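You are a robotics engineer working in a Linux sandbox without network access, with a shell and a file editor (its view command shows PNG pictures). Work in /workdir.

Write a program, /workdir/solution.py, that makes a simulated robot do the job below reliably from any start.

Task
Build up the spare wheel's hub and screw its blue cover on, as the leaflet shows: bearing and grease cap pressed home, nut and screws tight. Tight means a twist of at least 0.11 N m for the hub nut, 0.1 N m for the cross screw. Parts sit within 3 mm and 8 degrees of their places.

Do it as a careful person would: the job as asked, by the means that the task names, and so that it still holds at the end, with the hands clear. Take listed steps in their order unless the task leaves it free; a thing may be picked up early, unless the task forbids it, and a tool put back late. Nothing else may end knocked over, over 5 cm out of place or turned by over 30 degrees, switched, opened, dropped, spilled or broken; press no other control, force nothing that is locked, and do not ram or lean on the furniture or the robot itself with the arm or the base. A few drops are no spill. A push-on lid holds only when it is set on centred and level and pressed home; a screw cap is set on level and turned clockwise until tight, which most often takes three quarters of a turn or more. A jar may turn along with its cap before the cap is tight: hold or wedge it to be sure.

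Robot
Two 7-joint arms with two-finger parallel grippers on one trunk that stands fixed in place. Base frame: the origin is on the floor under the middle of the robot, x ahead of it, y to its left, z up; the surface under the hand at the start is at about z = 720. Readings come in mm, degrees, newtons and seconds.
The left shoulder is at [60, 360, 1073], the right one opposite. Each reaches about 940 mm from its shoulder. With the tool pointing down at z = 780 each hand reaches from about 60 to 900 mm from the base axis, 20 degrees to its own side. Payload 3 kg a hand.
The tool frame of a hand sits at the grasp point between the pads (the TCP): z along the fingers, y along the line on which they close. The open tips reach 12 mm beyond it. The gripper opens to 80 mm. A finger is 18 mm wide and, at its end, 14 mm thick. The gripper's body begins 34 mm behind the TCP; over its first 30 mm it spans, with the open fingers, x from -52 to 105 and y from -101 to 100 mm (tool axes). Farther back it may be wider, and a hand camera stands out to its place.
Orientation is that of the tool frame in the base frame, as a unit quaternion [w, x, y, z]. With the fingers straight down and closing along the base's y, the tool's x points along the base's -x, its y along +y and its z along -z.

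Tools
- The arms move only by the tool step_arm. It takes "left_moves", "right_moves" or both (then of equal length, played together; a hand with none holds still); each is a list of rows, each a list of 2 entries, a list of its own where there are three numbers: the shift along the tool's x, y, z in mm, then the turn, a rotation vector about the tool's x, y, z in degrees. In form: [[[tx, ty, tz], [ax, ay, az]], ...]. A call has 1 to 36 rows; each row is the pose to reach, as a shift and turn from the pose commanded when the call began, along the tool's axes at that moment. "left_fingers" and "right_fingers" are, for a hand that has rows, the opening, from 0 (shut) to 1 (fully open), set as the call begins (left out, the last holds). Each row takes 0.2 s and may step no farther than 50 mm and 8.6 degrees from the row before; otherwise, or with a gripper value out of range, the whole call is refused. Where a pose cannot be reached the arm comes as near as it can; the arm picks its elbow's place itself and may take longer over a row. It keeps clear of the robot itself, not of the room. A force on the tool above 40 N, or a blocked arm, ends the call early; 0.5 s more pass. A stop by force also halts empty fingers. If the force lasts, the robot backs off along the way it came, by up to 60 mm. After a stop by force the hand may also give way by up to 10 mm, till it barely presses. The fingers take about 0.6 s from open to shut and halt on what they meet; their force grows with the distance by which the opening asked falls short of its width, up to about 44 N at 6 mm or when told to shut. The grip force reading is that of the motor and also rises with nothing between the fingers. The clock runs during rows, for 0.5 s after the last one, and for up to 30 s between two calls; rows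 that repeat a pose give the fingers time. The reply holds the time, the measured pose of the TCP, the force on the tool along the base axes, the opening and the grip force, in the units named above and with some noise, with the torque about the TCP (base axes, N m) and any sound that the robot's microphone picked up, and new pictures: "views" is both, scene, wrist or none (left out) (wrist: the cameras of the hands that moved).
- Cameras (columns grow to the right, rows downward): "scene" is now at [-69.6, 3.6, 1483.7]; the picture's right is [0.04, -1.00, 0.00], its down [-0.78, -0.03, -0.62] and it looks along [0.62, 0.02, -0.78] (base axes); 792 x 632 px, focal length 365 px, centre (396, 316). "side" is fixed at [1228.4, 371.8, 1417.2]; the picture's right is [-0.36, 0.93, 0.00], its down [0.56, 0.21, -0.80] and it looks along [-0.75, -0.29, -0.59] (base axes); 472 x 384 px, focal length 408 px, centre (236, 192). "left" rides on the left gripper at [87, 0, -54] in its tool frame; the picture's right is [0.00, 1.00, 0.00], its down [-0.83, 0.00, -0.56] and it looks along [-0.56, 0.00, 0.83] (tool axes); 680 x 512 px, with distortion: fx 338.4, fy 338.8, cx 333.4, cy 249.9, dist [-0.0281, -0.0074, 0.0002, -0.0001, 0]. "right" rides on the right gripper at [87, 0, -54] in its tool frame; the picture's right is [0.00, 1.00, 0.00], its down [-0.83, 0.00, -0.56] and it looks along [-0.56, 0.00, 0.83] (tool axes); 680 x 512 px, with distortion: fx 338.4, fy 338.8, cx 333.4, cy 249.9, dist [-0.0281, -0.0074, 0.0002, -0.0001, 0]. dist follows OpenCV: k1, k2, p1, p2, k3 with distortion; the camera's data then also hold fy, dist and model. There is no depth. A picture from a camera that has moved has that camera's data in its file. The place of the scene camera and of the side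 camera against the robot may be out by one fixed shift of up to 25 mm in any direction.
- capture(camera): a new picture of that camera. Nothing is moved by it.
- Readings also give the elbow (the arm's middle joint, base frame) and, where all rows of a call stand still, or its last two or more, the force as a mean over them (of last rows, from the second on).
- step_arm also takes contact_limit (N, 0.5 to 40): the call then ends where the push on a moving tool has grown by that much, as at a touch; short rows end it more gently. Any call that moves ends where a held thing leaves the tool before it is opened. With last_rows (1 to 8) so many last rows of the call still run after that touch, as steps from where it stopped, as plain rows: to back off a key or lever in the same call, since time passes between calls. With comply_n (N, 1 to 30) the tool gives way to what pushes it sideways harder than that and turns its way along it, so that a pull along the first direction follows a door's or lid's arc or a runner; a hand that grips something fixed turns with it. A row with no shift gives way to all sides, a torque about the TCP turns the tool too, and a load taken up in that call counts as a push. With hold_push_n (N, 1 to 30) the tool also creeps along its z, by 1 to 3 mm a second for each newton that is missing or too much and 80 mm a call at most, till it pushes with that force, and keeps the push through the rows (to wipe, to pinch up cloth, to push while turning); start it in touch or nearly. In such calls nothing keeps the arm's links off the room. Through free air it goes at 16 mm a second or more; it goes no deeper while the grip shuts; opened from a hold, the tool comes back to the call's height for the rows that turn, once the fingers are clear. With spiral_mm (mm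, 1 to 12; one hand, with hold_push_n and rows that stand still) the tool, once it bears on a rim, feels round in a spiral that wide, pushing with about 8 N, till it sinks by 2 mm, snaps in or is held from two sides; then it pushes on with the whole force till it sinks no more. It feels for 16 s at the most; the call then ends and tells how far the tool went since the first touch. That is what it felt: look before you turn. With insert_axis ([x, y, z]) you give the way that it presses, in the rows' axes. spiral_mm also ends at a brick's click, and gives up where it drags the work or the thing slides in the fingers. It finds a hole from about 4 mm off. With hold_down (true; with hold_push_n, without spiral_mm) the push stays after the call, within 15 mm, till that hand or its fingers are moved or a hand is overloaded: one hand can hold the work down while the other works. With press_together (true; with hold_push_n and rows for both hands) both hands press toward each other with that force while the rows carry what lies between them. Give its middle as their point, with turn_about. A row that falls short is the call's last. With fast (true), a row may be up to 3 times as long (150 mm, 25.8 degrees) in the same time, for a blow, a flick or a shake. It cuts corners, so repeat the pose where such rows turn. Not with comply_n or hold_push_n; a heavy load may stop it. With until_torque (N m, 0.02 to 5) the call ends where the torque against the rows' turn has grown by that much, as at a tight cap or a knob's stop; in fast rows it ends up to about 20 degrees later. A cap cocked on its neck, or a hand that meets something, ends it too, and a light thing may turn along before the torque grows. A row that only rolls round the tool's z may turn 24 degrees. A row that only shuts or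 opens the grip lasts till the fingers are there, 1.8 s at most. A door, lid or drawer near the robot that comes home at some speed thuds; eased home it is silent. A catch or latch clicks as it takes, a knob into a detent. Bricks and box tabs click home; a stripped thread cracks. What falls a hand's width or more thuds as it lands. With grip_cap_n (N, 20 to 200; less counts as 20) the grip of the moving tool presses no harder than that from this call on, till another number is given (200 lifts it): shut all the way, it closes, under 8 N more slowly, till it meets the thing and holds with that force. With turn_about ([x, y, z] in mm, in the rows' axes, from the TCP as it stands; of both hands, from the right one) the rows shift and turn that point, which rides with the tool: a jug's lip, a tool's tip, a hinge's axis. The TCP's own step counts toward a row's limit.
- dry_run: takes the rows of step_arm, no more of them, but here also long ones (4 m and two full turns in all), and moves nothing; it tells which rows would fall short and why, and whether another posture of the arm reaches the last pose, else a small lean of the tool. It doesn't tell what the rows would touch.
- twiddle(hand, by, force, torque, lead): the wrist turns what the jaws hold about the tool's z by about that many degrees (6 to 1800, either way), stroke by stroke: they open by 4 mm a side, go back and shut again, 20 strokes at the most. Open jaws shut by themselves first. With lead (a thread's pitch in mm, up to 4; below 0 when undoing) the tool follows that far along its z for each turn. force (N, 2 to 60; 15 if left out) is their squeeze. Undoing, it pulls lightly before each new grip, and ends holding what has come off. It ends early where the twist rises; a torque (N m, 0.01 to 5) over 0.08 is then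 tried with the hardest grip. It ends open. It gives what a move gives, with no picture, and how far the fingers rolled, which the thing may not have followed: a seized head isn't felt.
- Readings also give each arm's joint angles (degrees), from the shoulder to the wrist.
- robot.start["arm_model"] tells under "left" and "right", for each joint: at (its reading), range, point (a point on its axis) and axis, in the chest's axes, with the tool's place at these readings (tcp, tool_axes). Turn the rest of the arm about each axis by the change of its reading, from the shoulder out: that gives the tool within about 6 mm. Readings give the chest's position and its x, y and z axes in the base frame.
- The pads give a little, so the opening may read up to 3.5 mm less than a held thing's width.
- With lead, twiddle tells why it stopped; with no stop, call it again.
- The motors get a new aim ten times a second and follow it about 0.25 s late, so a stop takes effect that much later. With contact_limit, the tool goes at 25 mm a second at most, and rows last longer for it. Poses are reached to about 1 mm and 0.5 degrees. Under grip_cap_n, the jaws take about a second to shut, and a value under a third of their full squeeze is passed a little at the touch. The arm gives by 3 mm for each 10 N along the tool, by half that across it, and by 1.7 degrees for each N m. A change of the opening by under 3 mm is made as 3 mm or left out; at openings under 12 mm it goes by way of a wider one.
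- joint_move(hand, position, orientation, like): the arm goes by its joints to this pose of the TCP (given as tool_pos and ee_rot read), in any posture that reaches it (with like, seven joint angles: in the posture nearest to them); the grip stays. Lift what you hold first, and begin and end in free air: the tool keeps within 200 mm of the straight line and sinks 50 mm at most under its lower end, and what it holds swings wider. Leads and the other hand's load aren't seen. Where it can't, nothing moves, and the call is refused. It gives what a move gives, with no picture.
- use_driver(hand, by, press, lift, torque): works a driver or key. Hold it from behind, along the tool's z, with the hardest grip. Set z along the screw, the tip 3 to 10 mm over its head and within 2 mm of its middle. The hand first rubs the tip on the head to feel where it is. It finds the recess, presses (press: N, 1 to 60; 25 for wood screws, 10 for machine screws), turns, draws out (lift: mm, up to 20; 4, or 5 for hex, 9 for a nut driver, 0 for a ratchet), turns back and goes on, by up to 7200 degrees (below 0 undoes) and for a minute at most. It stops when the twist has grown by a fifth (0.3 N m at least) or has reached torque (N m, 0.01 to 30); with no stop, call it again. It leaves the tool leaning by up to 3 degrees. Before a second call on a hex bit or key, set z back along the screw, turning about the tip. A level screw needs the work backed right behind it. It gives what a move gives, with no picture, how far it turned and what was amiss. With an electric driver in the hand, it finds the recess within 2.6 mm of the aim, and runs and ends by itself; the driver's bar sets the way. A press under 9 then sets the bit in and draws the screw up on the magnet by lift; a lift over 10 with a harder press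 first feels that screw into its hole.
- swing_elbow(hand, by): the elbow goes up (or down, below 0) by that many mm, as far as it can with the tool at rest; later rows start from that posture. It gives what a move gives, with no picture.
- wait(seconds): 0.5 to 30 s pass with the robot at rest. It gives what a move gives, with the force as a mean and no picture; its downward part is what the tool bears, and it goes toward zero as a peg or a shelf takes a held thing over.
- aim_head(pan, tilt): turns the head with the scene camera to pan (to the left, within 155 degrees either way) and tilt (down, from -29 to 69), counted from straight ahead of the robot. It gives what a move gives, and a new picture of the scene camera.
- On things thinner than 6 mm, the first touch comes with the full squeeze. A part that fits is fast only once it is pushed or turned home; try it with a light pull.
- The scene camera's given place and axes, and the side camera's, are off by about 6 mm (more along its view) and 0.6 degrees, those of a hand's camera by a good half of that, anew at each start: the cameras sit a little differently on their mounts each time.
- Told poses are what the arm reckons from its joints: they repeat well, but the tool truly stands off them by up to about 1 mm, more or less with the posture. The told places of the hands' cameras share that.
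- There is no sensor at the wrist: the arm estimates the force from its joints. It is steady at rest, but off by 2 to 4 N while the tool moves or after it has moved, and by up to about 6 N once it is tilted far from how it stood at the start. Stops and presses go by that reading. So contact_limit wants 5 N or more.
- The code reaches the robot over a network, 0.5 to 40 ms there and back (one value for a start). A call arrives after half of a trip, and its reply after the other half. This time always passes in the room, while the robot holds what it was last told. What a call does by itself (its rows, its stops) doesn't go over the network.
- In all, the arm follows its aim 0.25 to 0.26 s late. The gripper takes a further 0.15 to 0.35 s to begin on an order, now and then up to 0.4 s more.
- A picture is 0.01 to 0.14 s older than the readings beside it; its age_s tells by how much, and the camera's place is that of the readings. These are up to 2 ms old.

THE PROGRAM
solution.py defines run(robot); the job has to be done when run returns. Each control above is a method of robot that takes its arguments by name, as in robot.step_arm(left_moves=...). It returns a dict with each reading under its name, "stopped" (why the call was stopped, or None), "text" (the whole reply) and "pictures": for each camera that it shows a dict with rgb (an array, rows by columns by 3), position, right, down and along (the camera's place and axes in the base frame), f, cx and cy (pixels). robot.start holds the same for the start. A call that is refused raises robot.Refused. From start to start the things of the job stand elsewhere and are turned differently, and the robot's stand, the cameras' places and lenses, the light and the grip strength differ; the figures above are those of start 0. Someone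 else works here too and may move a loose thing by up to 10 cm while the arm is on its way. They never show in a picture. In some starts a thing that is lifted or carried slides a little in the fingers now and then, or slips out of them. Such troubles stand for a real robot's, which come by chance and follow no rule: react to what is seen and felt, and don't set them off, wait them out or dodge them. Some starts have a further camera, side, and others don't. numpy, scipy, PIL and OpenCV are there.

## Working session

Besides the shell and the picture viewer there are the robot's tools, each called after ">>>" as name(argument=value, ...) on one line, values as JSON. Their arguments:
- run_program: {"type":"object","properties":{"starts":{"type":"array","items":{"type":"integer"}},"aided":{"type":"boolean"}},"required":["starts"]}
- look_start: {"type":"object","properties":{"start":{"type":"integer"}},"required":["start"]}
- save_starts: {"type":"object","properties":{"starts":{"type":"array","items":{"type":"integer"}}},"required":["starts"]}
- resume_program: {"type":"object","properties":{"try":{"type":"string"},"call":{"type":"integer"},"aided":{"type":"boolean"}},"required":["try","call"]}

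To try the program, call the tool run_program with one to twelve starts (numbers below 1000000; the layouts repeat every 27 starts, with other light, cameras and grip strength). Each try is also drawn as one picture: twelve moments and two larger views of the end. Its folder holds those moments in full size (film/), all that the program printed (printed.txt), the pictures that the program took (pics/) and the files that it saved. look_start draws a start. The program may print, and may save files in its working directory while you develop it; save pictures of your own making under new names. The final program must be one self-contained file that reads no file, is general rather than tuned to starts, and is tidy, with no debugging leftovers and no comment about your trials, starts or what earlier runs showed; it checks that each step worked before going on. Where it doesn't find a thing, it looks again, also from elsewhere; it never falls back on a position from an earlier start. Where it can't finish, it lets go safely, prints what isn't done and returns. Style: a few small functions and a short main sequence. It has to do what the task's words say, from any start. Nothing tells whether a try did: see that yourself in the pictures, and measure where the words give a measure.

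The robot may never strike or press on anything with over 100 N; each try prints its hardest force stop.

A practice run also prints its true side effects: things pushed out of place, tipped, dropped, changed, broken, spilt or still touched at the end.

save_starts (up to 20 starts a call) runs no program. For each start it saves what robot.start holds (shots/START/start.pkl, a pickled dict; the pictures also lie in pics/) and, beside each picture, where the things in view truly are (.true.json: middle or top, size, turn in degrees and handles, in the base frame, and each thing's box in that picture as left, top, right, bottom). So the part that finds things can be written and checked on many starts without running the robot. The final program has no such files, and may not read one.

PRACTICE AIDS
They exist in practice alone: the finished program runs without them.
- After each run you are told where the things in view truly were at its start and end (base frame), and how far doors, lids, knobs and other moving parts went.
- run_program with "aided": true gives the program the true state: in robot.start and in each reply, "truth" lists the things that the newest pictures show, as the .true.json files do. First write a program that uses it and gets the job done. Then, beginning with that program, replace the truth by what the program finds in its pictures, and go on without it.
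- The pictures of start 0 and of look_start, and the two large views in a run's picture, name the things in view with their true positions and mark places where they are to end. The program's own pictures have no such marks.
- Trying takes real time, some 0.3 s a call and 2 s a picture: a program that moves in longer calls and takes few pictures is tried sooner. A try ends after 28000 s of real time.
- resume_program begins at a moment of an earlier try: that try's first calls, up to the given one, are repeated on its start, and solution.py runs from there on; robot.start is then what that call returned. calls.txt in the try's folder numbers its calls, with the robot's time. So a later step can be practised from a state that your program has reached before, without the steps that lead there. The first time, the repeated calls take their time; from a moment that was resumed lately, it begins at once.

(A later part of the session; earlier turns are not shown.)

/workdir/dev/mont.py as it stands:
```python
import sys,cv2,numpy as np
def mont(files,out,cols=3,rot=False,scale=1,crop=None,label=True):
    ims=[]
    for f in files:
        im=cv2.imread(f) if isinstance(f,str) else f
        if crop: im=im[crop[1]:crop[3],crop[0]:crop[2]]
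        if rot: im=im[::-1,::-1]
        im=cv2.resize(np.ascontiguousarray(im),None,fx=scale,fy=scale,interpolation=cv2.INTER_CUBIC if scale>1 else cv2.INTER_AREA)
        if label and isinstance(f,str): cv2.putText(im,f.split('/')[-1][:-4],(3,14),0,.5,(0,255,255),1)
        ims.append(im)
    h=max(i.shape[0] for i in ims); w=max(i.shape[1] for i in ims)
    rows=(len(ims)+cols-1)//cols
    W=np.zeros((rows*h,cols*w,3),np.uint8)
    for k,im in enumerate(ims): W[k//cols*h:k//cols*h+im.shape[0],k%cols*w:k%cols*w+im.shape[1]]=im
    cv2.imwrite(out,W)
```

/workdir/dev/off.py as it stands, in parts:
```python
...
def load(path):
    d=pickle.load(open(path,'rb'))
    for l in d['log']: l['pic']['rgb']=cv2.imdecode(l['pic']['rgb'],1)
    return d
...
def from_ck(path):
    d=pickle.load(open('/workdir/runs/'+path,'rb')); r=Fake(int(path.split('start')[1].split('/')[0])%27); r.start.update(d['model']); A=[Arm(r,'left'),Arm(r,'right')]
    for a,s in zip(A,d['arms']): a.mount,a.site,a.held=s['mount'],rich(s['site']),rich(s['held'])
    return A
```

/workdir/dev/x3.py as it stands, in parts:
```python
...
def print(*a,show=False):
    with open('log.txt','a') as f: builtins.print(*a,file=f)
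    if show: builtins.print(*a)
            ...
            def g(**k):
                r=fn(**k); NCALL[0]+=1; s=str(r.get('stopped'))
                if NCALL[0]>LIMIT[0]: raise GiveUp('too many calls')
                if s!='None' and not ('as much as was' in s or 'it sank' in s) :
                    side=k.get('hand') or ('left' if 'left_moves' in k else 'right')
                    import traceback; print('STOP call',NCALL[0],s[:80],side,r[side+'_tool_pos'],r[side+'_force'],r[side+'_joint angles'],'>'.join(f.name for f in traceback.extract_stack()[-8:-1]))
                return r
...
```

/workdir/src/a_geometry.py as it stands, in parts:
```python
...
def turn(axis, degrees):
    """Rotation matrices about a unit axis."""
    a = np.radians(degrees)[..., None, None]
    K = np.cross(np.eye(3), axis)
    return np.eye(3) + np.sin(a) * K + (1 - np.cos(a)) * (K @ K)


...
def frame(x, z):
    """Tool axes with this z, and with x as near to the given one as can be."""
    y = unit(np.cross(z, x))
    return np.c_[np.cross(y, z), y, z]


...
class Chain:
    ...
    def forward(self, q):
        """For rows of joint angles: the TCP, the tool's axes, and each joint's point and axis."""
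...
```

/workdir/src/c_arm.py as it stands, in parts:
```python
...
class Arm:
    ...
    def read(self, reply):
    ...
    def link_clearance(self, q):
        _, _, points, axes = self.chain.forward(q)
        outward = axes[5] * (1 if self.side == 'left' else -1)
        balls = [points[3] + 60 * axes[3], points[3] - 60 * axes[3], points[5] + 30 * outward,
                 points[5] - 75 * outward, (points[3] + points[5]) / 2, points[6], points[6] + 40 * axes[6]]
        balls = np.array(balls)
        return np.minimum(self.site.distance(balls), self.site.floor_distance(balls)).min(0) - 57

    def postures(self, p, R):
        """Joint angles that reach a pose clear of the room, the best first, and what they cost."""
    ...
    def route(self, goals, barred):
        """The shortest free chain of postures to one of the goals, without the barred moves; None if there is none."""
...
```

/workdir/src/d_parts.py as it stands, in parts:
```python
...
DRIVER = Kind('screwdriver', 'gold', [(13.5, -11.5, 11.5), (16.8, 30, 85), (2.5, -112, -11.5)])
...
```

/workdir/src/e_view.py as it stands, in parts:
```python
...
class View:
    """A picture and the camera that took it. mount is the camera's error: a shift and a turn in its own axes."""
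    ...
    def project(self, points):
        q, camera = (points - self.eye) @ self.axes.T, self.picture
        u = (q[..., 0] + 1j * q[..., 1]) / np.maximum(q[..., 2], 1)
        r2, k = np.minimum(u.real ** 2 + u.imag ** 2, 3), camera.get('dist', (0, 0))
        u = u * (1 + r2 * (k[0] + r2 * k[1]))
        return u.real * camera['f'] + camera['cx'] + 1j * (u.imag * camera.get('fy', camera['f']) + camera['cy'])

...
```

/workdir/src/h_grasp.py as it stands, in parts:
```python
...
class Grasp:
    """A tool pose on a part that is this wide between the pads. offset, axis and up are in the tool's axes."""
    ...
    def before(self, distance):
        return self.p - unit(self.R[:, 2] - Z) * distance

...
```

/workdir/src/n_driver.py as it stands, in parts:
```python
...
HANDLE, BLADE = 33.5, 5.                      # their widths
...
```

>>> run_program(starts=[0,1,4,6,8,9,17,20,23,24], aided=true)

```text
start 0: the program ran to its end; ended at 170 s after 121 calls; force stops 0; side effects: none; picture: runs/049_start0/film.png
truly, at the start (base frame, mm): spacer middle [676.0, 323.0, 730.0], turned -28.0 degrees; dust seal middle [672.0, 513.0, 732.0], turned 8.0 degrees; axle washer middle [562.0, 345.0, 743.0], turned -90.0 degrees; rubber bush middle [559.0, 419.0, 737.0], turned -46.0 degrees; rubber bush middle [521.0, 426.0, 737.0], turned -29.0 degrees; rubber bush middle [487.0, 386.0, 737.0], turned -90.0 degrees; rubber bush middle [623.0, 382.0, 737.0], turned 146.0 degrees; blue cover middle [452.0, -300.0, 772.0], turned -90.0 degrees; ball bearing middle [721.0, 325.0, 725.0], turned 6.0 degrees; hub nut middle [603.0, 328.0, 737.0], turned 59.0 degrees; grease cap middle [562.0, 509.0, 751.0], turned -149.0 degrees; cross screw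 middle [510.0, 536.0, 724.0], turned 71.0 degrees; cross screw middle [662.0, 472.0, 734.0], turned 106.0 degrees; cross screw middle [404.0, 402.0, 736.0], turned -45.0 degrees; cross screw middle [432.0, 339.0, 743.0], turned -90.0 degrees; spare wheel middle [437.0, 65.0, 779.0], turned -90.0 degrees
truly, at the end (base frame, mm): spacer middle [676.0, 323.0, 730.0], turned -28.0 degrees; dust seal middle [672.0, 513.0, 732.0], turned 8.0 degrees; axle washer middle [562.0, 345.0, 743.0], turned -90.0 degrees; rubber bush middle [559.0, 419.0, 737.0], turned -47.0 degrees; rubber bush middle [521.0, 426.0, 737.0], turned -29.0 degrees; rubber bush middle [487.0, 386.0, 737.0], turned -90.0 degrees; rubber bush middle [623.0, 382.0, 737.0], turned 146.0 degrees; blue cover middle [452.0, -300.0, 772.0], turned -90.0 degrees; ball bearing middle [721.0, 325.0, 725.0], turned 6.0 degrees; hub nut middle [603.0, 328.0, 737.0], turned 59.0 degrees; grease cap middle [437.0, 65.0, 804.0], turned 179.0 degrees; cross screw middle [662.0, 472.0, 734.0], turned 106.0 degrees; cross screw middle [404.0, 402.0, 736.0], turned -45.0 degrees; cross screw middle [432.0, 339.0, 743.0], turned -90.0 degrees; spare wheel middle [437.0, 65.0, 779.0], turned -90.0 degrees; wheel board middle [432.0, 45.0, 738.0], turned -90.0 degrees
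GIVEUP rake it went wrong too often

start 1: the program ran to its end; ended at 106 s after 74 calls; force stops 0; side effects: none; picture: runs/049_start1/film.png
truly, at the start (base frame, mm): spacer middle [622.0, 405.0, 737.0], turned -90.0 degrees; dust seal middle [646.0, 473.0, 735.0], turned -31.0 degrees; axle washer middle [562.0, 345.0, 743.0], turned -90.0 degrees; rubber bush middle [491.0, 503.0, 737.0], turned 35.0 degrees; rubber bush middle [379.0, 534.0, 725.0], turned -73.0 degrees; rubber bush middle [522.0, 307.0, 737.0], turned -91.0 degrees; rubber bush middle [719.0, 329.0, 725.0], turned 108.0 degrees; blue cover middle [452.0, -300.0, 772.0], turned -90.0 degrees; ball bearing middle [623.0, 317.0, 737.0], turned 79.0 degrees; hub nut middle [562.0, 405.0, 737.0], turned -90.0 degrees; grease cap middle [397.0, 433.0, 751.0], turned 9.0 degrees; cross screw middle [523.0, 473.0, 736.0], turned -157.0 degrees; cross screw middle [568.0, 537.0, 731.0], turned 61.0 degrees; cross screw middle [432.0, 386.0, 743.0], turned -90.0 degrees; cross screw middle [432.0, 339.0, 743.0], turned -90.0 degrees; spare wheel middle [437.0, 65.0, 779.0], turned -90.0 degrees
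truly, at the end (base frame, mm): spacer middle [622.0, 405.0, 737.0], turned -90.0 degrees; dust seal middle [646.0, 473.0, 735.0], turned -31.0 degrees; axle washer middle [562.0, 345.0, 743.0], turned -90.0 degrees; rubber bush middle [491.0, 503.0, 737.0], turned 35.0 degrees; rubber bush middle [379.0, 534.0, 725.0], turned -73.0 degrees; rubber bush middle [522.0, 307.0, 737.0], turned -91.0 degrees; rubber bush middle [719.0, 329.0, 725.0], turned 108.0 degrees; blue cover middle [452.0, -300.0, 772.0], turned -90.0 degrees; ball bearing middle [623.0, 317.0, 737.0], turned 79.0 degrees; hub nut middle [562.0, 405.0, 737.0], turned -90.0 degrees; grease cap middle [437.0, 65.0, 804.0], turned 13.0 degrees; cross screw middle [522.0, 474.0, 736.0], turned 148.0 degrees; cross screw middle [568.0, 537.0, 731.0], turned 61.0 degrees; cross screw middle [432.0, 386.0, 743.0], turned -90.0 degrees; cross screw middle [432.0, 339.0, 743.0], turned -90.0 degrees; spare wheel middle [437.0, 65.0, 779.0], turned -90.0 degrees
GIVEUP rake it went wrong too often

start 4: the program ran to its end; ended at 231 s after 171 calls; force stops 0; side effects: fw driver is still touched; picture: runs/049_start4/film.png
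truly, at the start (base frame, mm): spacer middle [792.0, 399.0, 725.0], turned -159.0 degrees; dust seal middle [773.0, 460.0, 732.0], turned 166.0 degrees; axle washer middle [662.0, 345.0, 743.0], turned -90.0 degrees; rubber bush middle [674.0, 533.0, 725.0], turned -135.0 degrees; rubber bush middle [511.0, 451.0, 737.0], turned -127.0 degrees; rubber bush middle [587.0, 386.0, 737.0], turned -90.0 degrees; rubber bush middle [664.0, 403.0, 737.0], turned -69.0 degrees; blue cover middle [552.0, -300.0, 772.0], turned -90.0 degrees; ball bearing middle [722.0, 345.0, 737.0], turned -90.0 degrees; hub nut middle [816.0, 394.0, 725.0], turned 120.0 degrees; grease cap middle [665.0, 464.0, 751.0], turned 53.0 degrees; cross screw middle [525.0, 529.0, 730.0], turned 71.0 degrees; cross screw middle [539.0, 531.0, 724.0], turned 95.0 degrees; cross screw middle [483.0, 403.0, 736.0], turned -177.0 degrees; cross screw middle [532.0, 339.0, 743.0], turned -90.0 degrees; spare wheel middle [537.0, 65.0, 779.0], turned -90.0 degrees
truly, at the end (base frame, mm): spacer middle [792.0, 399.0, 725.0], turned -159.0 degrees; dust seal middle [773.0, 460.0, 732.0], turned 166.0 degrees; axle washer middle [662.0, 345.0, 743.0], turned -90.0 degrees; rubber bush middle [793.0, 519.0, 725.0], turned 161.0 degrees; rubber bush middle [511.0, 451.0, 737.0], turned -127.0 degrees; rubber bush middle [587.0, 386.0, 737.0], turned -90.0 degrees; rubber bush middle [664.0, 403.0, 737.0], turned -69.0 degrees; blue cover middle [552.0, -300.0, 772.0], turned -90.0 degrees; ball bearing middle [722.0, 345.0, 737.0], turned -90.0 degrees; hub nut middle [816.0, 394.0, 725.0], turned 120.0 degrees; grease cap middle [537.0, 65.0, 804.0], turned 33.0 degrees; cross screw middle [777.0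, 522.0, 728.0], turned -21.0 degrees; cross screw middle [775.0, 529.0, 724.0], turned 53.0 degrees; cross screwdriver middle [776.0, 458.0, 836.0], turned 52.0 degrees; leaflet middle [881.0, 95.0, 853.0], turned -89.0 degrees; old engine middle [685.0, -756.0, 852.0], turned -90.0 degrees
GIVEUP rake raked

start 6: the program ran to its end; ended at 83 s after 61 calls; force stops 0; side effects: fw seal is still touched; picture: runs/049_start6/film.png
truly, at the start (base frame, mm): spacer middle [622.0, 313.0, 737.0], turned 132.0 degrees; dust seal middle [439.0, 510.0, 735.0], turned 147.0 degrees; axle washer middle [562.0, 345.0, 743.0], turned -90.0 degrees; rubber bush middle [492.0, 541.0, 728.0], turned -140.0 degrees; rubber bush middle [628.0, 538.0, 728.0], turned 179.0 degrees; rubber bush middle [701.0, 334.0, 728.0], turned -58.0 degrees; rubber bush middle [714.0, 364.0, 725.0], turned 174.0 degrees; blue cover middle [452.0, -300.0, 772.0], turned -90.0 degrees; ball bearing middle [559.0, 408.0, 737.0], turned 178.0 degrees; hub nut middle [720.0, 404.0, 725.0], turned -37.0 degrees; grease cap middle [554.0, 475.0, 751.0], turned -90.0 degrees; cross screw middle [470.0, 447.0, 736.0], turned 103.0 degrees; cross screw middle [375.0, 456.0, 736.0], turned -2.0 degrees; cross screw middle [432.0, 386.0, 743.0], turned -90.0 degrees; cross screw middle [432.0, 339.0, 743.0], turned -90.0 degrees; spare wheel middle [437.0, 65.0, 779.0], turned -90.0 degrees
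truly, at the end (base frame, mm): spacer middle [622.0, 313.0, 737.0], turned 132.0 degrees; dust seal middle [439.0, 502.0, 899.0], turned 146.0 degrees; axle washer middle [562.0, 345.0, 743.0], turned -90.0 degrees; rubber bush middle [492.0, 541.0, 728.0], turned -140.0 degrees; rubber bush middle [701.0, 334.0, 728.0], turned -58.0 degrees; rubber bush middle [714.0, 364.0, 725.0], turned 174.0 degrees; blue cover middle [452.0, -300.0, 772.0], turned -90.0 degrees; ball bearing middle [559.0, 408.0, 737.0], turned 178.0 degrees; hub nut middle [720.0, 404.0, 725.0], turned -37.0 degrees; grease cap middle [554.0, 475.0, 751.0], turned -90.0 degrees; cross screw middle [471.0, 447.0, 736.0], turned 47.0 degrees; cross screw middle [375.0, 457.0, 736.0], turned 53.0 degrees; cross screwdriver middle [337.0, 390.0, 747.0], turned 90.0 degrees; old engine middle [585.0, -756.0, 852.0], turned -90.0 degrees
GIVEUP seal it went wrong too often

start 8: the program ran to its end; ended at 170 s after 122 calls; force stops 0; side effects: none; picture: runs/049_start8/film.png
truly, at the start (base frame, mm): spacer middle [676.0, 338.0, 730.0], turned 9.0 degrees; dust seal middle [650.0, 510.0, 735.0], turned -134.0 degrees; axle washer middle [562.0, 345.0, 743.0], turned -90.0 degrees; rubber bush middle [417.0, 500.0, 737.0], turned 171.0 degrees; rubber bush middle [470.0, 466.0, 737.0], turned -29.0 degrees; rubber bush middle [531.0, 404.0, 737.0], turned 163.0 degrees; rubber bush middle [566.0, 403.0, 737.0], turned -61.0 degrees; blue cover middle [452.0, -300.0, 772.0], turned -90.0 degrees; ball bearing middle [726.0, 392.0, 725.0], turned -2.0 degrees; hub nut middle [657.0, 393.0, 737.0], turned 180.0 degrees; grease cap middle [554.0, 475.0, 751.0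], turned -90.0 degrees; cross screw middle [425.0, 533.0, 724.0], turned 123.0 degrees; cross screw middle [484.0, 423.0, 736.0], turned -179.0 degrees; cross screw middle [432.0, 386.0, 743.0], turned -90.0 degrees; cross screw middle [374.0, 403.0, 736.0], turned 48.0 degrees; spare wheel middle [437.0, 65.0, 779.0], turned -90.0 degrees
truly, at the end (base frame, mm): spacer middle [676.0, 339.0, 730.0], turned 9.0 degrees; dust seal middle [436.0, 65.0, 793.0], turned 3.0 degrees; axle washer middle [562.0, 345.0, 743.0], turned -90.0 degrees; rubber bush middle [417.0, 500.0, 737.0], turned 171.0 degrees; rubber bush middle [470.0, 466.0, 737.0], turned -29.0 degrees; rubber bush middle [531.0, 404.0, 737.0], turned 163.0 degrees; rubber bush middle [566.0, 403.0, 737.0], turned -61.0 degrees; blue cover middle [452.0, -300.0, 772.0], turned -90.0 degrees; ball bearing middle [726.0, 392.0, 725.0], turned -2.0 degrees; hub nut middle [657.0, 393.0, 737.0], turned 180.0 degrees; grease cap middle [437.0, 65.0, 804.0], turned -120.0 degrees; cross screw middle [425.0, 533.0, 724.0], turned 123.0 degrees; cross screw middle [484.0, 423.0, 736.0], turned -179.0 degrees; spare wheel middle [437.0, 65.0, 779.0], turned -90.0 degrees; wheel board middle [432.0, 45.0, 738.0], turned -90.0 degrees; leaflet middle [785.0, 48.0, 853.0], turned -89.0 degrees
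GIVEUP rake it went wrong too often

start 9: the program ran to its end; ended at 149 s after 101 calls; force stops 0; side effects: none; picture: runs/049_start9/film.png
truly, at the start (base frame, mm): spacer middle [644.0, 391.0, 737.0], turned -142.0 degrees; dust seal middle [469.0, 540.0, 735.0], turned 126.0 degrees; axle washer middle [562.0, 395.0, 743.0], turned -90.0 degrees; rubber bush middle [665.0, 517.0, 737.0], turned 94.0 degrees; rubber bush middle [618.0, 564.0, 737.0], turned 6.0 degrees; rubber bush middle [605.0, 386.0, 737.0], turned -144.0 degrees; rubber bush middle [487.0, 389.0, 737.0], turned -90.0 degrees; blue cover middle [452.0, -250.0, 772.0], turned -90.0 degrees; ball bearing middle [562.0, 453.0, 737.0], turned -50.0 degrees; hub nut middle [703.0, 452.0, 725.0], turned 152.0 degrees; grease cap middle [554.0, 525.0, 751.0], turned -90.0 degrees; cross screw middle [495.0, 588.0, 724.0], turned 37.0 degrees; cross screw middle [387.0, 526.0, 736.0], turned 108.0 degrees; cross screw middle [394.0, 458.0, 736.0], turned 91.0 degrees; cross screw middle [432.0, 389.0, 743.0], turned -90.0 degrees; cross screwdriver middle [337.0, 440.0, 747.0], turned 90.0 degrees
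truly, at the end (base frame, mm): spacer middle [644.0, 391.0, 737.0], turned -142.0 degrees; dust seal middle [469.0, 540.0, 735.0], turned 126.0 degrees; axle washer middle [562.0, 395.0, 743.0], turned -90.0 degrees; rubber bush middle [665.0, 517.0, 737.0], turned 94.0 degrees; rubber bush middle [498.0, 476.0, 737.0], turned 99.0 degrees; rubber bush middle [605.0, 386.0, 737.0], turned -144.0 degrees; rubber bush middle [487.0, 389.0, 737.0], turned -90.0 degrees; blue cover middle [452.0, -250.0, 772.0], turned -90.0 degrees; ball bearing middle [562.0, 453.0, 737.0], turned -50.0 degrees; hub nut middle [703.0, 452.0, 725.0], turned 152.0 degrees; grease cap middle [437.0, 115.0, 804.0], turned -120.0 degrees; cross screw middle [495.0, 588.0, 724.0], turned 37.0 degrees; cross screw middle [387.0, 526.0, 736.0], turned 108.0 degrees; cross screw middle [394.0, 458.0, 736.0], turned 91.0 degrees; cross screw middle [432.0, 389.0, 743.0], turned -90.0 degrees; cross screwdriver middle [337.0, 440.0, 747.0], turned 90.0 degrees
GIVEUP rake it went wrong too often

start 17: the program ran to its end; ended at 105 s after 73 calls; force stops 0; side effects: none; picture: runs/049_start17/film.png
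truly, at the start (base frame, mm): spacer middle [622.0, 405.0, 737.0], turned -90.0 degrees; dust seal middle [645.0, 456.0, 735.0], turned 22.0 degrees; axle washer middle [562.0, 345.0, 743.0], turned -90.0 degrees; rubber bush middle [665.0, 503.0, 737.0], turned -164.0 degrees; rubber bush middle [401.0, 421.0, 737.0], turned 115.0 degrees; rubber bush middle [487.0, 386.0, 737.0], turned -90.0 degrees; rubber bush middle [713.0, 354.0, 725.0], turned -93.0 degrees; blue cover middle [452.0, -300.0, 772.0], turned -90.0 degrees; ball bearing middle [610.0, 326.0, 737.0], turned -63.0 degrees; hub nut middle [701.0, 398.0, 725.0], turned -19.0 degrees; grease cap middle [554.0, 475.0, 751.0], turned -90.0 degrees; cross screw middle [402.0, 493.0, 736.0], turned 163.0 degrees; cross screw middle [446.0, 530.0, 730.0], turned 94.0 degrees; cross screw middle [432.0, 386.0, 743.0], turned -90.0 degrees; cross screw middle [432.0, 339.0, 743.0], turned -90.0 degrees; spare wheel middle [437.0, 65.0, 779.0], turned -90.0 degrees
truly, at the end (base frame, mm): spacer middle [622.0, 405.0, 737.0], turned -90.0 degrees; dust seal middle [645.0, 456.0, 735.0], turned 22.0 degrees; axle washer middle [562.0, 345.0, 743.0], turned -90.0 degrees; rubber bush middle [665.0, 503.0, 737.0], turned -164.0 degrees; rubber bush middle [401.0, 421.0, 737.0], turned 115.0 degrees; rubber bush middle [487.0, 386.0, 737.0], turned -90.0 degrees; rubber bush middle [713.0, 354.0, 725.0], turned -93.0 degrees; blue cover middle [452.0, -300.0, 772.0], turned -90.0 degrees; ball bearing middle [610.0, 326.0, 737.0], turned -63.0 degrees; hub nut middle [701.0, 398.0, 725.0], turned -19.0 degrees; grease cap middle [437.0, 65.0, 804.0], turned -120.0 degrees; cross screw middle [402.0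, 493.0, 736.0], turned 163.0 degrees; cross screw middle [446.0, 530.0, 730.0], turned 94.0 degrees; spare wheel middle [437.0, 65.0, 779.0], turned -90.0 degrees; wheel board middle [432.0, 45.0, 738.0], turned -90.0 degrees; leaflet middle [775.0, 70.0, 853.0], turned -90.0 degrees
GIVEUP rake it went wrong too often

start 20: the program ran to its end; ended at 199 s after 225 calls; force stops 0; side effects: fw driver is still touched; picture: runs/049_start20/film.png
truly, at the start (base frame, mm): spacer middle [722.0, 405.0, 737.0], turned -90.0 degrees; dust seal middle [772.0, 528.0, 730.0], turned -178.0 degrees; axle washer middle [662.0, 345.0, 743.0], turned -90.0 degrees; rubber bush middle [724.0, 535.0, 728.0], turned 0.0 degrees; rubber bush middle [485.0, 534.0, 728.0], turned -1.0 degrees; rubber bush middle [820.0, 330.0, 725.0], turned 112.0 degrees; rubber bush middle [658.0, 384.0, 737.0], turned 100.0 degrees; blue cover middle [552.0, -300.0, 772.0], turned -90.0 degrees; ball bearing middle [722.0, 345.0, 737.0], turned -90.0 degrees; hub nut middle [807.0, 401.0, 725.0], turned -28.0 degrees; grease cap middle [725.0, 468.0, 751.0], turned -101.0 degrees; cross screw middle [518.0, 533.0, 724.0], turned 106.0 degrees; cross screw middle [479.0, 420.0, 736.0], turned 73.0 degrees; cross screw middle [532.0, 386.0, 743.0], turned -90.0 degrees; cross screw middle [537.0, 312.0, 736.0], turned -51.0 degrees; spare wheel middle [537.0, 65.0, 779.0], turned -90.0 degrees
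truly, at the end (base frame, mm): spacer middle [722.0, 405.0, 737.0], turned -90.0 degrees; dust seal middle [772.0, 528.0, 730.0], turned -178.0 degrees; axle washer middle [662.0, 345.0, 743.0], turned -90.0 degrees; rubber bush middle [724.0, 535.0, 728.0], turned 0.0 degrees; rubber bush middle [485.0, 534.0, 728.0], turned -1.0 degrees; rubber bush middle [820.0, 330.0, 725.0], turned 112.0 degrees; rubber bush middle [658.0, 384.0, 737.0], turned 100.0 degrees; blue cover middle [552.0, -300.0, 772.0], turned -90.0 degrees; ball bearing middle [722.0, 345.0, 737.0], turned -90.0 degrees; hub nut middle [807.0, 401.0, 725.0], turned -28.0 degrees; grease cap middle [537.0, 65.0, 804.0], turned -131.0 degrees; cross screw middle [518.0, 533.0, 724.0], turned 106.0 degrees; cross screw middle [479.0, 420.0, 736.0], turned 73.0 degrees; cross screw middle [532.0, 386.0, 743.0], turned -90.0 degrees; cross screw middle [537.0, 312.0, 736.0], turned -51.0 degrees; cross screwdriver middle [625.0, 165.0, 1009.0], turned 40.0 degrees
GIVEUP rake it went wrong too often

start 23: the program ran to its end; ended at 191 s after 142 calls; force stops 0; side effects: none; picture: runs/049_start23/film.png
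truly, at the start (base frame, mm): spacer middle [632.0, 449.0, 737.0], turned 169.0 degrees; dust seal middle [672.0, 515.0, 735.0], turned -90.0 degrees; axle washer middle [612.0, 395.0, 743.0], turned -90.0 degrees; rubber bush middle [711.0, 530.0, 737.0], turned 104.0 degrees; rubber bush middle [484.0, 584.0, 728.0], turned 138.0 degrees; rubber bush middle [584.0, 450.0, 737.0], turned -134.0 degrees; rubber bush middle [591.0, 358.0, 737.0], turned 65.0 degrees; blue cover middle [502.0, -250.0, 772.0], turned -90.0 degrees; ball bearing middle [724.0, 408.0, 733.0], turned -81.0 degrees; hub nut middle [774.0, 380.0, 725.0], turned 171.0 degrees; grease cap middle [535.0, 512.0, 751.0], turned -8.0 degrees; cross screw middle [546.0, 582.0, 724.0], turned 124.0 degrees; cross screw middle [604.0, 572.0, 736.0], turned 169.0 degrees; cross screw middle [492.0, 354.0, 736.0], turned -40.0 degrees; cross screw middle [482.0, 389.0, 743.0], turned -90.0 degrees; spare wheel middle [487.0, 115.0, 779.0], turned -90.0 degrees
truly, at the end (base frame, mm): spacer middle [632.0, 449.0, 737.0], turned 169.0 degrees; dust seal middle [672.0, 515.0, 735.0], turned -90.0 degrees; axle washer middle [612.0, 395.0, 743.0], turned -90.0 degrees; rubber bush middle [711.0, 530.0, 737.0], turned 104.0 degrees; rubber bush middle [484.0, 584.0, 727.0], turned 138.0 degrees; rubber bush middle [584.0, 450.0, 737.0], turned -134.0 degrees; rubber bush middle [591.0, 358.0, 737.0], turned 65.0 degrees; blue cover middle [502.0, -250.0, 772.0], turned -90.0 degrees; ball bearing middle [724.0, 408.0, 733.0], turned -81.0 degrees; hub nut middle [774.0, 380.0, 725.0], turned 171.0 degrees; grease cap middle [487.0, 115.0, 804.0], turned -28.0 degrees; cross screw middle [546.0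, 582.0, 724.0], turned 124.0 degrees; cross screw middle [482.0, 389.0, 743.0], turned -90.0 degrees; cross screwdriver middle [536.0, 513.0, 747.0], turned 55.0 degrees; spare wheel middle [487.0, 115.0, 779.0], turned -90.0 degrees; old engine middle [635.0, -706.0, 852.0], turned -90.0 degrees
GIVEUP rake the screwdriver is out of reach

start 24: the program ran to its end; ended at 219 s after 161 calls; force stops 0; side effects: fw bush0 is still touched; picture: runs/049_start24/film.png
truly, at the start (base frame, mm): spacer middle [697.0, 449.0, 737.0], turned -88.0 degrees; dust seal middle [700.0, 564.0, 735.0], turned -99.0 degrees; axle washer middle [612.0, 395.0, 743.0], turned -90.0 degrees; rubber bush middle [449.0, 573.0, 737.0], turned -170.0 degrees; rubber bush middle [518.0, 508.0, 737.0], turned 62.0 degrees; rubber bush middle [567.0, 453.0, 737.0], turned 179.0 degrees; rubber bush middle [624.0, 441.0, 737.0], turned 20.0 degrees; blue cover middle [502.0, -250.0, 772.0], turned -90.0 degrees; ball bearing middle [699.0, 385.0, 737.0], turned -7.0 degrees; hub nut middle [751.0, 411.0, 725.0], turned -98.0 degrees; grease cap middle [591.0, 517.0, 751.0], turned 89.0 degrees; cross screw middle [579.0, 590.0, 724.0], turned -121.0 degrees; cross screw middle [653.0, 487.0, 736.0], turned -25.0 degrees; cross screw middle [482.0, 436.0, 743.0], turned -90.0 degrees; cross screw middle [482.0, 389.0, 743.0], turned -90.0 degrees; cross screwdriver middle [387.0, 440.0, 747.0], turned 90.0 degrees
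truly, at the end (base frame, mm): spacer middle [697.0, 449.0, 737.0], turned -88.0 degrees; dust seal middle [487.0, 114.0, 793.0], turned 41.0 degrees; axle washer middle [612.0, 395.0, 743.0], turned -90.0 degrees; rubber bush middle [447.0, 563.0, 901.0], turned -167.0 degrees; rubber bush middle [518.0, 508.0, 737.0], turned 62.0 degrees; rubber bush middle [567.0, 453.0, 737.0], turned 179.0 degrees; rubber bush middle [624.0, 441.0, 737.0], turned 20.0 degrees; blue cover middle [502.0, -250.0, 772.0], turned -90.0 degrees; ball bearing middle [699.0, 385.0, 737.0], turned -7.0 degrees; hub nut middle [751.0, 411.0, 725.0], turned -98.0 degrees; grease cap middle [487.0, 115.0, 804.0], turned 59.0 degrees; cross screw middle [579.0, 590.0, 724.0], turned -121.0 degrees; cross screw middle [653.0, 487.0, 736.0], turned -25.0 degrees; cross screwdriver middle [387.0, 440.0, 747.0], turned 90.0 degrees; old engine middle [636.0, -706.0, 852.0], turned -90.0 degrees
GIVEUP edge it went wrong too often
```

```bash
cd /workdir; sort -k2 -n /tmp/mem.log | tail -2; cat > dev/lg.sh <<'EOF'
#!/bin/bash
# lg.sh run width starts... : the logs without the routine lines
r=$1; w=$2; shift; shift
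for k in "$@"; do echo "== $k"; grep -v -E "^CHECK|leaflet|survey|DONE wheel" runs/${r}_start$k/log.txt | sed -E 's/ F \[[^]]*\] M \[[^]]*\]//; s/ +/ /g' | cut -c1-$w | uniq -c | sed -E 's/^ +1 //; s/^ +//'; done
EOF
chmod +x dev/lg.sh; dev/lg.sh 049 170 0 6 24 20 23 | head -90
```

```text
== 0
DONE seal t 47.6
again grease cap t 64.0 1.05->1.05 tilt 0->0 err [ 1.57 -0.11 0.5 ] [1.14 0.14 0.5 ] 0
grip grease cap sq 1 pitch 19 w 50.6 t 75.1 [563. 508.4 760.6] op 50.5 | 
set down grease cap True [ 71. 271. 762.]
STOP call 58 stopped (left hand): the held thing left the tool; the commanded pose is now the left [554.6, 454.8, 838.8] [-0.5, 0.4, 1.9] [20.8, 18.2, -30.0, 142.3, -16.1
a part slipped out: trying again
again grease cap t 93.9 1.15->0.81 tilt 12->0 err [4.18 2.43 5.55] [-0.41 1.07 0.5 ] 0
the grease cap lies elsewhere: trying again
again grease cap t 100.3 0.81->0.81 tilt 0->0 err [-0.41 1.07 0.5 ] [-0.49 0.25 0.5 ] 0
grip grease cap sq 1 pitch 0 w 50.6 t 109.3 [555.4 459.9 760.8] op 50.5 | 
STOP call 83 stopped (left hand): the held thing left the tool; the commanded pose is now the left [567.8, 382.5, 902.7] [-1.8, 0.1, 2.2] [8.8, 9.1, -11.4, 135.5, 5.4, 35
the left arm was stopped on its way: trying again
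set down grease cap True [ 70. 270. 762.]
a part slipped out: trying again
again grease cap t 128.8 0.98->0.98 tilt 0->0 err [ 0.39 -1.49 0.5 ] [ 0.86 -0.53 0.5 ] 0
grip grease cap sq 1 pitch 0 w 50.6 t 136.5 [577.7 381.4 761.2] op 50.5 | 
DONE cap t 151.9
DONE edge t 152.6
driver grasp 50 0
the left arm found no way: trying again
driver grasp 50 0
the left arm found no way: trying again
driver grasp 50 0
the left arm found no way: trying again
driver grasp 50 0
the left arm found no way: trying again
driver grasp 50 0
the left arm found no way: trying again
driver grasp 50 0
the left arm found no way: trying again
driver grasp 50 0
the left arm found no way: trying again
driver grasp 50 0
the left arm found no way: trying again
GIVEUP rake it went wrong too often
== 6
again dust seal t 66.9 1.58->1.58 tilt 0->0 err [ 0.78 -0.41 0.5 ] [ 0.48 -0.97 0.5 ] 0
grip dust seal sq 1 pitch 19 w 34.0 t 74.8 [440.1 509.9 747.7] op 18.3 | 
set down dust seal True [ 59. 300. 749.]
REFUSED it found no way there; nothing moved [ 478. 125. 1010.] [ 27. -7. 3. 137. 0. 51. -41.]
REFUSED it found no way there; nothing moved [438. 373. 962.] [-61. -52. 73. 157. 41. 48. 55.]
REFUSED it found no way there; nothing moved [ 478. 125. 1010.] [ 31. -7. -1. 137. -0. 51. 30.]
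REFUSED it found no way there; nothing moved [ 478. 325. 1010.] [-62. -40. 64. 145. 41. 63. 114.]
REFUSED it found no way there; nothing moved [ 478. 125. 1010.] [ 22. -7. 7. 137. 1. 51. 98.]
the left arm found no way: trying again
set down dust seal True [ 59. 300. 749.]
the left arm found no way: trying again
set down dust seal True [ 59. 300. 749.]
the left arm found no way: trying again
set down dust seal True [ 59. 300. 749.]
the left arm found no way: trying again
set down dust seal True [ 59. 300. 749.]
the left arm found no way: trying again
set down dust seal True [ 59. 300. 749.]
the left arm found no way: trying again
set down dust seal True [ 59. 300. 749.]
the left arm found no way: trying again
set down dust seal True [ 59. 300. 749.]
the left arm found no way: trying again
GIVEUP seal it went wrong too often
== 24
again dust seal t 64.6 1.41->1.41 tilt 0->0 err [-0.51 -0.59 0.5 ] [-0.67 -1.55 0.5 ] 0
grip dust seal sq 1 pitch 24 w 34.0 t 70.7 [699.1 562.1 747.9] op 18.0 | 
set down dust seal True [ 60. 270. 749.]
again dust seal t 100.5 1.55->1.55 tilt 0->0 err [-0.52 -0.87 0.5 ] [-0.31 -0.46 0.5 ] 0
grip dust seal sq 1 pitch 0 w 34.0 t 110.9 [545.2 388. 745.3] op 17.7 | 
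DONE seal t 125.5
again grease cap t 131.5 1.05->1.05 tilt 0->0 err [-0.22 -0.66 0.5 ] [-0.26 -1.46 0.5 ] 0
grip grease cap sq 1 pitch 0 w 50.6 t 141.6 [590.9 515.1 760.6] op 50.7 | 
DONE cap t 156.9
again rubber bush t 162.9 0.96->1.06 tilt 0->19 err [-0.39 -0.43 0. ] [-1.98 -8.71 2.41] 0
the rubber bush lies elsewhere: trying again
again rubber bush t 172.0 1.06->0.84 tilt 19->19 err [-1.98 -8.71 2.41] [-0.07 -5.13 2.41] 0
the rubber bush lies elsewhere: trying again
again rubber bush t 181.3 0.84->0.85 tilt 19->19 err [-0.07 -5.13 2.41] [ 1.81 -6.07 2.41] 0
the rubber bush lies elsewhere: trying again
again rubber bush t 190.9 0.85->1.08 tilt 19->19 err [ 1.81 -6.07 2.41] [-1.2 -6.47 2.41] 0
the rubber bush lies elsewhere: trying again
again rubber bush t 200.3 1.08->1.08 tilt 19->19 err [-1.2 -6.47 2.41] [-0.88 -6.61 2.41] 0
grip rubber bush sq 1 pitch 25 w 16.0 t 208.4 [447.4 564.9 748.9] op 10.5 | 
set down rubber bush True [ 62. 272. 750.]
REFUSED it found no way there; nothing moved [ 527. 175. 1010.] [ 10. -4. 11. 132. 1. 51. -119.]
REFUSED it found no way there; nothing moved [ 527. 175. 1010.] [ 19. -3. 3. 132. 0. 51. -48.]
REFUSED it found no way there; nothing moved [446. 425. 964.] [-67. -49. 74. 158. 34. 40. 64.]
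REFUSED it found no way there; nothing moved [ 527. 175. 1010.] [ 28. -3. -6. 132. -0. 51. 22.]
REFUSED it found no way there; nothing moved [ 527. 375. 1010.] [ 0. -9. -2. 139. -0. 50. 68.]
REFUSED it found no way there; nothing moved [ 527. 175. 1010.] [ 10. -4. 11. 132. 1. 51. 91.]
REFUSED it found no way there; nothing moved [ 527. 375. 1010.] [-77. -31. 72. 137. 35. 59. 112.]
the left arm found no way: trying again
```

```bash
cd /workdir; grep -A40 "tip touch" runs/049_start4/log.txt | cut -c1-250
```

```text
tip touch t 157.1 [616.9 437.6 914.7] F [ 0.1 -0.5 -0.7] M [ 0.11 -0.08  0.02] op 28.6 | stopped in row 11 (left hand): the force on the tool changed by as much as was asked; the 
  tip [ -0.1   -2.95 183.  ] 0.26632285
RAKE rubber bush [137. 469. 725.] 0.00011459665254114654
   tip [150.4 476.3 720.6] F [0.3 0.  0.4] None bush(162,468,25|180,-166) scre(-12,464,30|38,71) scre(2,466,24|81,95)
   tip [239.6 477.7 720.4] F [-0.6 -0.2  1.6] None bush(247,465,25|180,166) scre(-12,464,30|38,71) scre(2,466,24|81,95)
   tip [249.5 478.7 722.2] F [1.  0.7 1. ] None bush(250,462,25|180,164) scre(-12,464,30|38,71) scre(2,466,24|81,95)
   tip [280.2 456.6 722.2] F [1.3 2.1 2.3] None bush(254,456,25|180,161) scre(-12,464,30|38,71) scre(2,466,24|81,95)
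RAKE screw [  2. 466. 724.] 80.00000000002021
   tip [ 16.9 477.7 721.3] F [-0.5  0.8  1.3] None bush(254,456,25|180,161) scre(22,467,29|44,20) scre(20,464,24|81,91)
   tip [ 61.7 477.3 722. ] F [1.4 1.9 2.1] None bush(254,456,25|180,161) scre(66,467,29|44,20) scre(64,464,24|81,91)
   tip [106.9 477.5 721. ] F [-0.2  0.8  2.7] None bush(254,456,25|180,161) scre(111,467,29|44,20) scre(109,464,24|81,91)
   tip [150.  477.  721.8] F [-0.5  1.3  1.8] None bush(254,456,25|180,161) scre(153,467,29|44,20) scre(152,464,24|81,91)
   tip [240.  477.5 720.6] F [-1.9 -0.4  2.2] None bush(254,456,25|180,161) scre(237,464,30|49,4) scre(235,462,24|83,82)
   tip [250.3 477.8 722.8] F [-0.3  1.2  3.5] None bush(254,456,25|180,161) scre(235,461,28|106,-17) scre(235,465,24|80,56)
   tip [279.1 457.8 721.5] F [-0.1  2.6  2.5] None bush(254,456,25|180,161) scre(235,461,28|106,-17) scre(235,465,24|80,56)
RAKE screw [-12. 465. 730.] 40.04231717360711
   tip [ 17.  478.2 721.5] F [-0.8  2.5  4.2] None bush(254,456,25|180,161) scre(235,461,28|106,-17) scre(235,465,24|80,56)
   tip [ 61.3 477.3 721.9] F [0.7 2.  2.4] None bush(254,456,25|180,161) scre(235,461,28|106,-17) scre(235,465,24|80,56)
   tip [106.3 477.8 721.8] F [-0.5  1.2  3.5] None bush(254,456,25|180,161) scre(235,461,28|106,-17) scre(235,465,24|80,56)
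   tip [149.2 475.9 719.5] F [0.5 0.2 3.1] None bush(254,456,25|180,161) scre(235,461,28|106,-17) scre(235,465,24|80,56)
   tip [240.9 477.8 722. ] F [-0.2  1.   2.2] None bush(255,455,25|180,161) scre(240,458,28|105,-20) scre(238,465,24|80,54)
   tip [249.6 477.9 722.2] F [0.9 2.7 3.1] None bush(256,455,25|180,162) scre(240,457,28|104,-21) scre(238,464,24|80,53)
   tip [279.3 457.5 721.4] F [-0.1  2.7  2. ] None bush(256,454,25|180,161) scre(240,457,28|104,-21) scre(238,464,24|80,53)
GIVEUP rake raked
```

```bash
cd /workdir; cat > dev/p4.py <<'EOF'
exec(open('/workdir/dev/off.py').read())
d=load('runs/049_start6/data.pkl'); l=d['log'][-1]; print(l['p'],l['q'])
L,R=from_ck('049_start6/ck_1.pkl'); S=L.site
print(L.chain.low,L.chain.high)
for z in (0,100,150):
    q,c=L.postures(l['p']+z*Z,l['R']); print(z,len(q)); 
    for i in range(0,len(q),max(len(q)//4,1)): print('  ',q[i],round(c[i],1),L.chain.forward(q[i][None])[2][3][0],L.link_clearance(q[i][None]))
L,R=from_ck('049_start0/ck_4.pkl'); S=L.site; part=[p for p in S.parts if p.kind is DRIVER][0]
d=load('runs/049_start0/data.pkl'); L.q=np.array(d['log'][-1]['q'])
for along,roll in ((50,0),(50,15),(35,0),(0,0)):
    Rr=frame(-part.axis,-Z)@turn(X,roll); g=Grasp(part,part.centre+along*part.axis+Z,Rr,HANDLE)
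    q,c=L.postures(g.before(50),Rr); print(along,roll,g.p,len(q),q[:1],c[:1],len(L.postures(g.p,Rr)[0]))
    if len(q): print('    ',L.route(q[:16:5],[]))
EOF
python dev/p4.py; grep -c . runs/049_start6/calls.txt; tail -12 runs/049_start6/calls.txt | tr '\n' ';'
```

```text
[438.4 502.4 796.9] [  1.7  29.   -3.1 132.4 128.  -23.6 -51.7]
[-164.  -99. -164.    6. -164.  -33. -209.] [164.  99. 164. 174. 164. 179. 119.]
0 83
   [  4.5  29.3  -6.5 131.4 132.4 -22.7 -56. ] 3.2 [ 286.4  351.6 1308.3] [24.9]
   [ 12.6  30.7 -17.2 128.9 147.2 -20.6 -71. ] 3.8 [ 289.2  333.7 1304.3] [24.9]
   [ 44.5  26.9 -49.  157.6  21.7   0.5  58. ] 4.0 [ 240.2  270.4 1330.2] [24.9]
   [ 41.   24.8 -51.9 158.3  -5.9  -0.1  79. ] 4.2 [ 237.5  291.9 1338.6] [24.9]
   [ 16.7  31.8 -23.4 127.6 157.3 -19.9 -81.5] 5.6 [ 290.8  324.8 1301.5] [21.]
100 18
   [-73.9 -12.2  57.5 160.  -24.2  19.5  86.5] 3.5 [ 120.5  318.3 1391.2] [23.4]
   [-66.6 -10.   49.1 159.5 -30.6  20.7  91. ] 3.5 [ 116.7  333.6 1393.5] [17.3]
   [-78.3 -14.2  63.3 160.4 -17.8  18.6  82. ] 3.8 [ 123.9  304.2 1388.4] [24.9]
   [-82.2 -16.8  69.  160.8  -9.4  17.9  76. ] 4.3 [ 127.9  286.9 1384. ] [24.9]
   [-84.8 -19.4  73.5 160.9  -0.9  17.7  70. ] 4.7 [ 131.5  270.5 1378.8] [24.9]
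150 36
   [-36.9 -16.2  20.5 158.9 -25.5  29.9  85. ] 1.7 [  66.2  328.4 1398. ] [24.9]
   [-51.8 -18.9  37.  159.5 -14.9  28.1  77.5] 2.3 [  74.3  297.8 1393.2] [24.9]
   [-64.4 -23.6  52.3 159.9  -0.1  27.2  67. ] 3.3 [  84.3  259.3 1382.7] [24.9]
   [-74.4 -30.9  65.5 159.3  19.   28.7  53.5] 4.5 [  96.7  211.8 1361.6] [24.9]
50 0 [338.3 326.8 748.4] 54 [[  32.4   19.8  -34.9  148.2 -143.2  -18.9   53.5]] [2.8] 168
     None
50 15 [338.3 326.8 748.4] 38 [[  7.7   3.8  -1.1 165.5   3.9  25.6 -87.5]] [1.5] 0
     [array([  5.5, -17.5,  -0.7, 147.3,  -0.3,  50.3, -65. ]), array([  7.7,   3.8,  -1.1, 165.5,   3.9,  25.6, -87.5])]
35 0 [338.4 341.7 747.4] 50 [[  27.8   19.6  -33.1  148.2 -144.7  -18.4   52. ]] [3.] 163
     None
0 0 [338.6 376.7 745.3] 17 [[  69.    10.2  -54.3  169.8   63.6    9.3 -138.5]] [4.2] 123
     [[  69.    10.2  -54.3  169.8   63.6    9.3 -138.5]]
56
45 66.9 s capture;46 68.3 s step_arm;47 69.0 s step_arm;48 69.8 s step_arm;49 70.5 s step_arm;50 71.3 s step_arm;51 72.4 s step_arm;52 74.8 s step_arm;53 75.9 s step_arm;54 80.0 s step_arm;55 81.5 s step_arm;56 83.0 s step_arm;
```

```bash
cd /workdir; ls runs/049_start6/film | tr '\n' ' '; python - <<'EOF'
import sys; sys.path.insert(0,'dev')
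import cv2,glob
from mont import mont
ims=[cv2.imread(sorted(glob.glob(f'runs/049_start{k}/film/*'))[11]) for k in (6,0)]
mont(ims,'v/a.png',cols=2,scale=.8)
EOF
```

```text
00_0s.png 01_7s.png 02_12s.png 03_18s.png 04_24s.png 05_30s.png 06_41s.png 07_47s.png 08_63s.png 09_68s.png 10_80s.png 11_83s.png 
```

View /workdir/v/a.png

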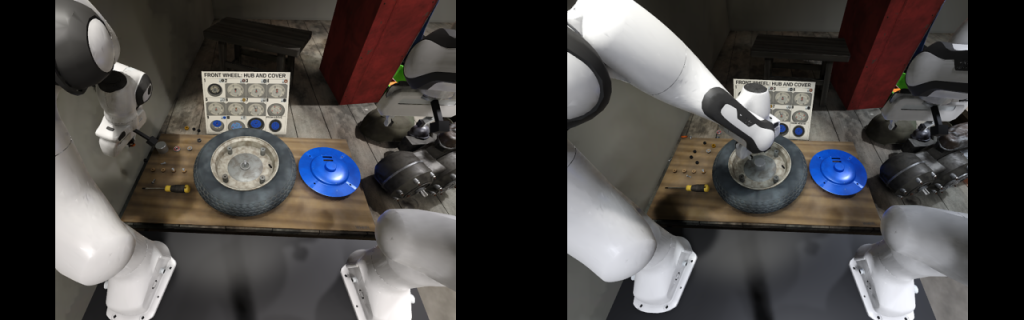

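```bash
cd /workdir; dev/lg.sh 049 200 20 23 | awk '!s[substr($0,1,28)]++' | tail -42; grep -h "left the tool" runs/049_*/log.txt | wc -l; grep -c "  grip " runs/049_*/log.txt | tr '\n' ' '
```

```text
== 20
DONE seal t 46.3
again grease cap t 61.4 1.05->1.05 tilt 0->0 err [0.16 1.64 0.5 ] [0.21 0.93 0.5 ] 0
grip grease cap sq 1 pitch 0 w 50.6 t 73.2 [725.5 469.5 760.3] op 50.5 | 
DONE cap t 87.9
DONE edge t 88.6
driver grasp 50 0
again screwdriver t 95.2 1.46->1.46 tilt 87->87 err [ 1.2 -12.27 -2.7 ] [ 1.2 -12.3 -2.7] 0
grip screwdriver sq 1 pitch 0 w 33.5 t 103.9 [437.8 328.1 748.1] op 32.4 | 
driver t 105.0 [437.5 327.9 792.8] op 32.4 | 
the left arm found no way: trying again
set down screwdriver True [ 59. 339. 895.]
REFUSED it found no way there; nothing moved [597. 405. 923.] [ 18. 15. -11. 147. -140. 71. -190.]
3 REFUSED it found no way there; nothing moved [597. 405. 923.] [ 18. 15. -11. 147. -140. 71. -190.]
10 REFUSED it found no way there; nothing moved [597. 405. 923.] [ 18. 15. -11. 147. -140. 71. -190.]
GIVEUP rake it went wrong too often
== 23
DONE seal t 50.2
again grease cap t 65.3 0.99->0.99 tilt 0->0 err [ 0. -0.22 0.5 ] [-0.1 -1.13 0.5 ] 0
DONE cap t 89.7
again screw t 94.1 1.02->1.02 tilt 80->80 err [-0.51 -2.67 0.57] [-0.81 -3.52 0.57] 80
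grip screw sq 0 pitch 29 w 23.0 t 99.0 [603.1 569. 747.7] op 20.9 | 
set down screw False [ 60. 290. 749.]
DONE edge t 124.5
again screwdriver t 130.9 1.55->1.55 tilt 86->86 err [ 0.62 -14.76 -2.7 ] [ 0.56 -14.38 -2.7 ] 0
driver t 142.1 [386.9 376. 792.7] op 32.2 | 
GIVEUP rake the screwdriver is out of reach
2
runs/049_start0/log.txt:3 runs/049_start1/log.txt:1 runs/049_start17/log.txt:1 runs/049_start20/log.txt:2 runs/049_start23/log.txt:3 runs/049_start24/log.txt:4 runs/049_start4/log.txt:2 runs/049_start6/log.txt:1 runs/049_start8/log.txt:3 runs/049_start9/log.txt:2 
```

```bash
cd /workdir; grep -A12 "^driver t" runs/049_start23/log.txt | cut -c1-260; cat > dev/p4.py <<'EOF'
exec(open('/workdir/dev/off.py').read())
d=load('runs/049_start24/data.pkl'); L,R=from_ck('049_start24/ck_3.pkl'); S=L.site
ims=[]
for l in [l for l in d['log'] if l['tag']=='again'][3:7]:
    v=View(l['pic'],l['mount'],l['opening']); px=v.project(np.array([449,573,737.])); x,y=int(px.real),int(px.imag)
    im=v.picture['rgb'][:,:,::-1]; im=(np.sqrt(im/255.)*255).astype(np.uint8); im=cv2.copyMakeBorder(im,60,60,60,60,0)[y:y+120,x:x+120]; ims.append(cv2.resize(im,None,fx=3,fy=3,interpolation=cv2.INTER_CUBIC))
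mont(ims,'v/a.png',cols=4,scale=1)
EOF
python dev/p4.py
```

```text
driver t 142.1 [386.9 376.  792.7] F [ 0.2  0.4 -3. ] M [-0.09  0.11 -0.16] op 32.2 | 
the left arm found no way: trying again
  set down screwdriver True [ 51. 370. 895.]
  survey 8 t 190.6 screw(-5,273|0|0.90) washer(125,280|0|1.86) screwdriver(40,387|86|1.08) bearing(235,293|36|1.25) seal(184,399|0|1.63) nut(287,265|0|1.55) bush(97,334|0|1.55) spacer(145,333|0|1.51) bush(104,243|0|1.37) screw(6,239|80|1.22) screw(56,286|80|1.
GIVEUP rake the screwdriver is out of reach
```

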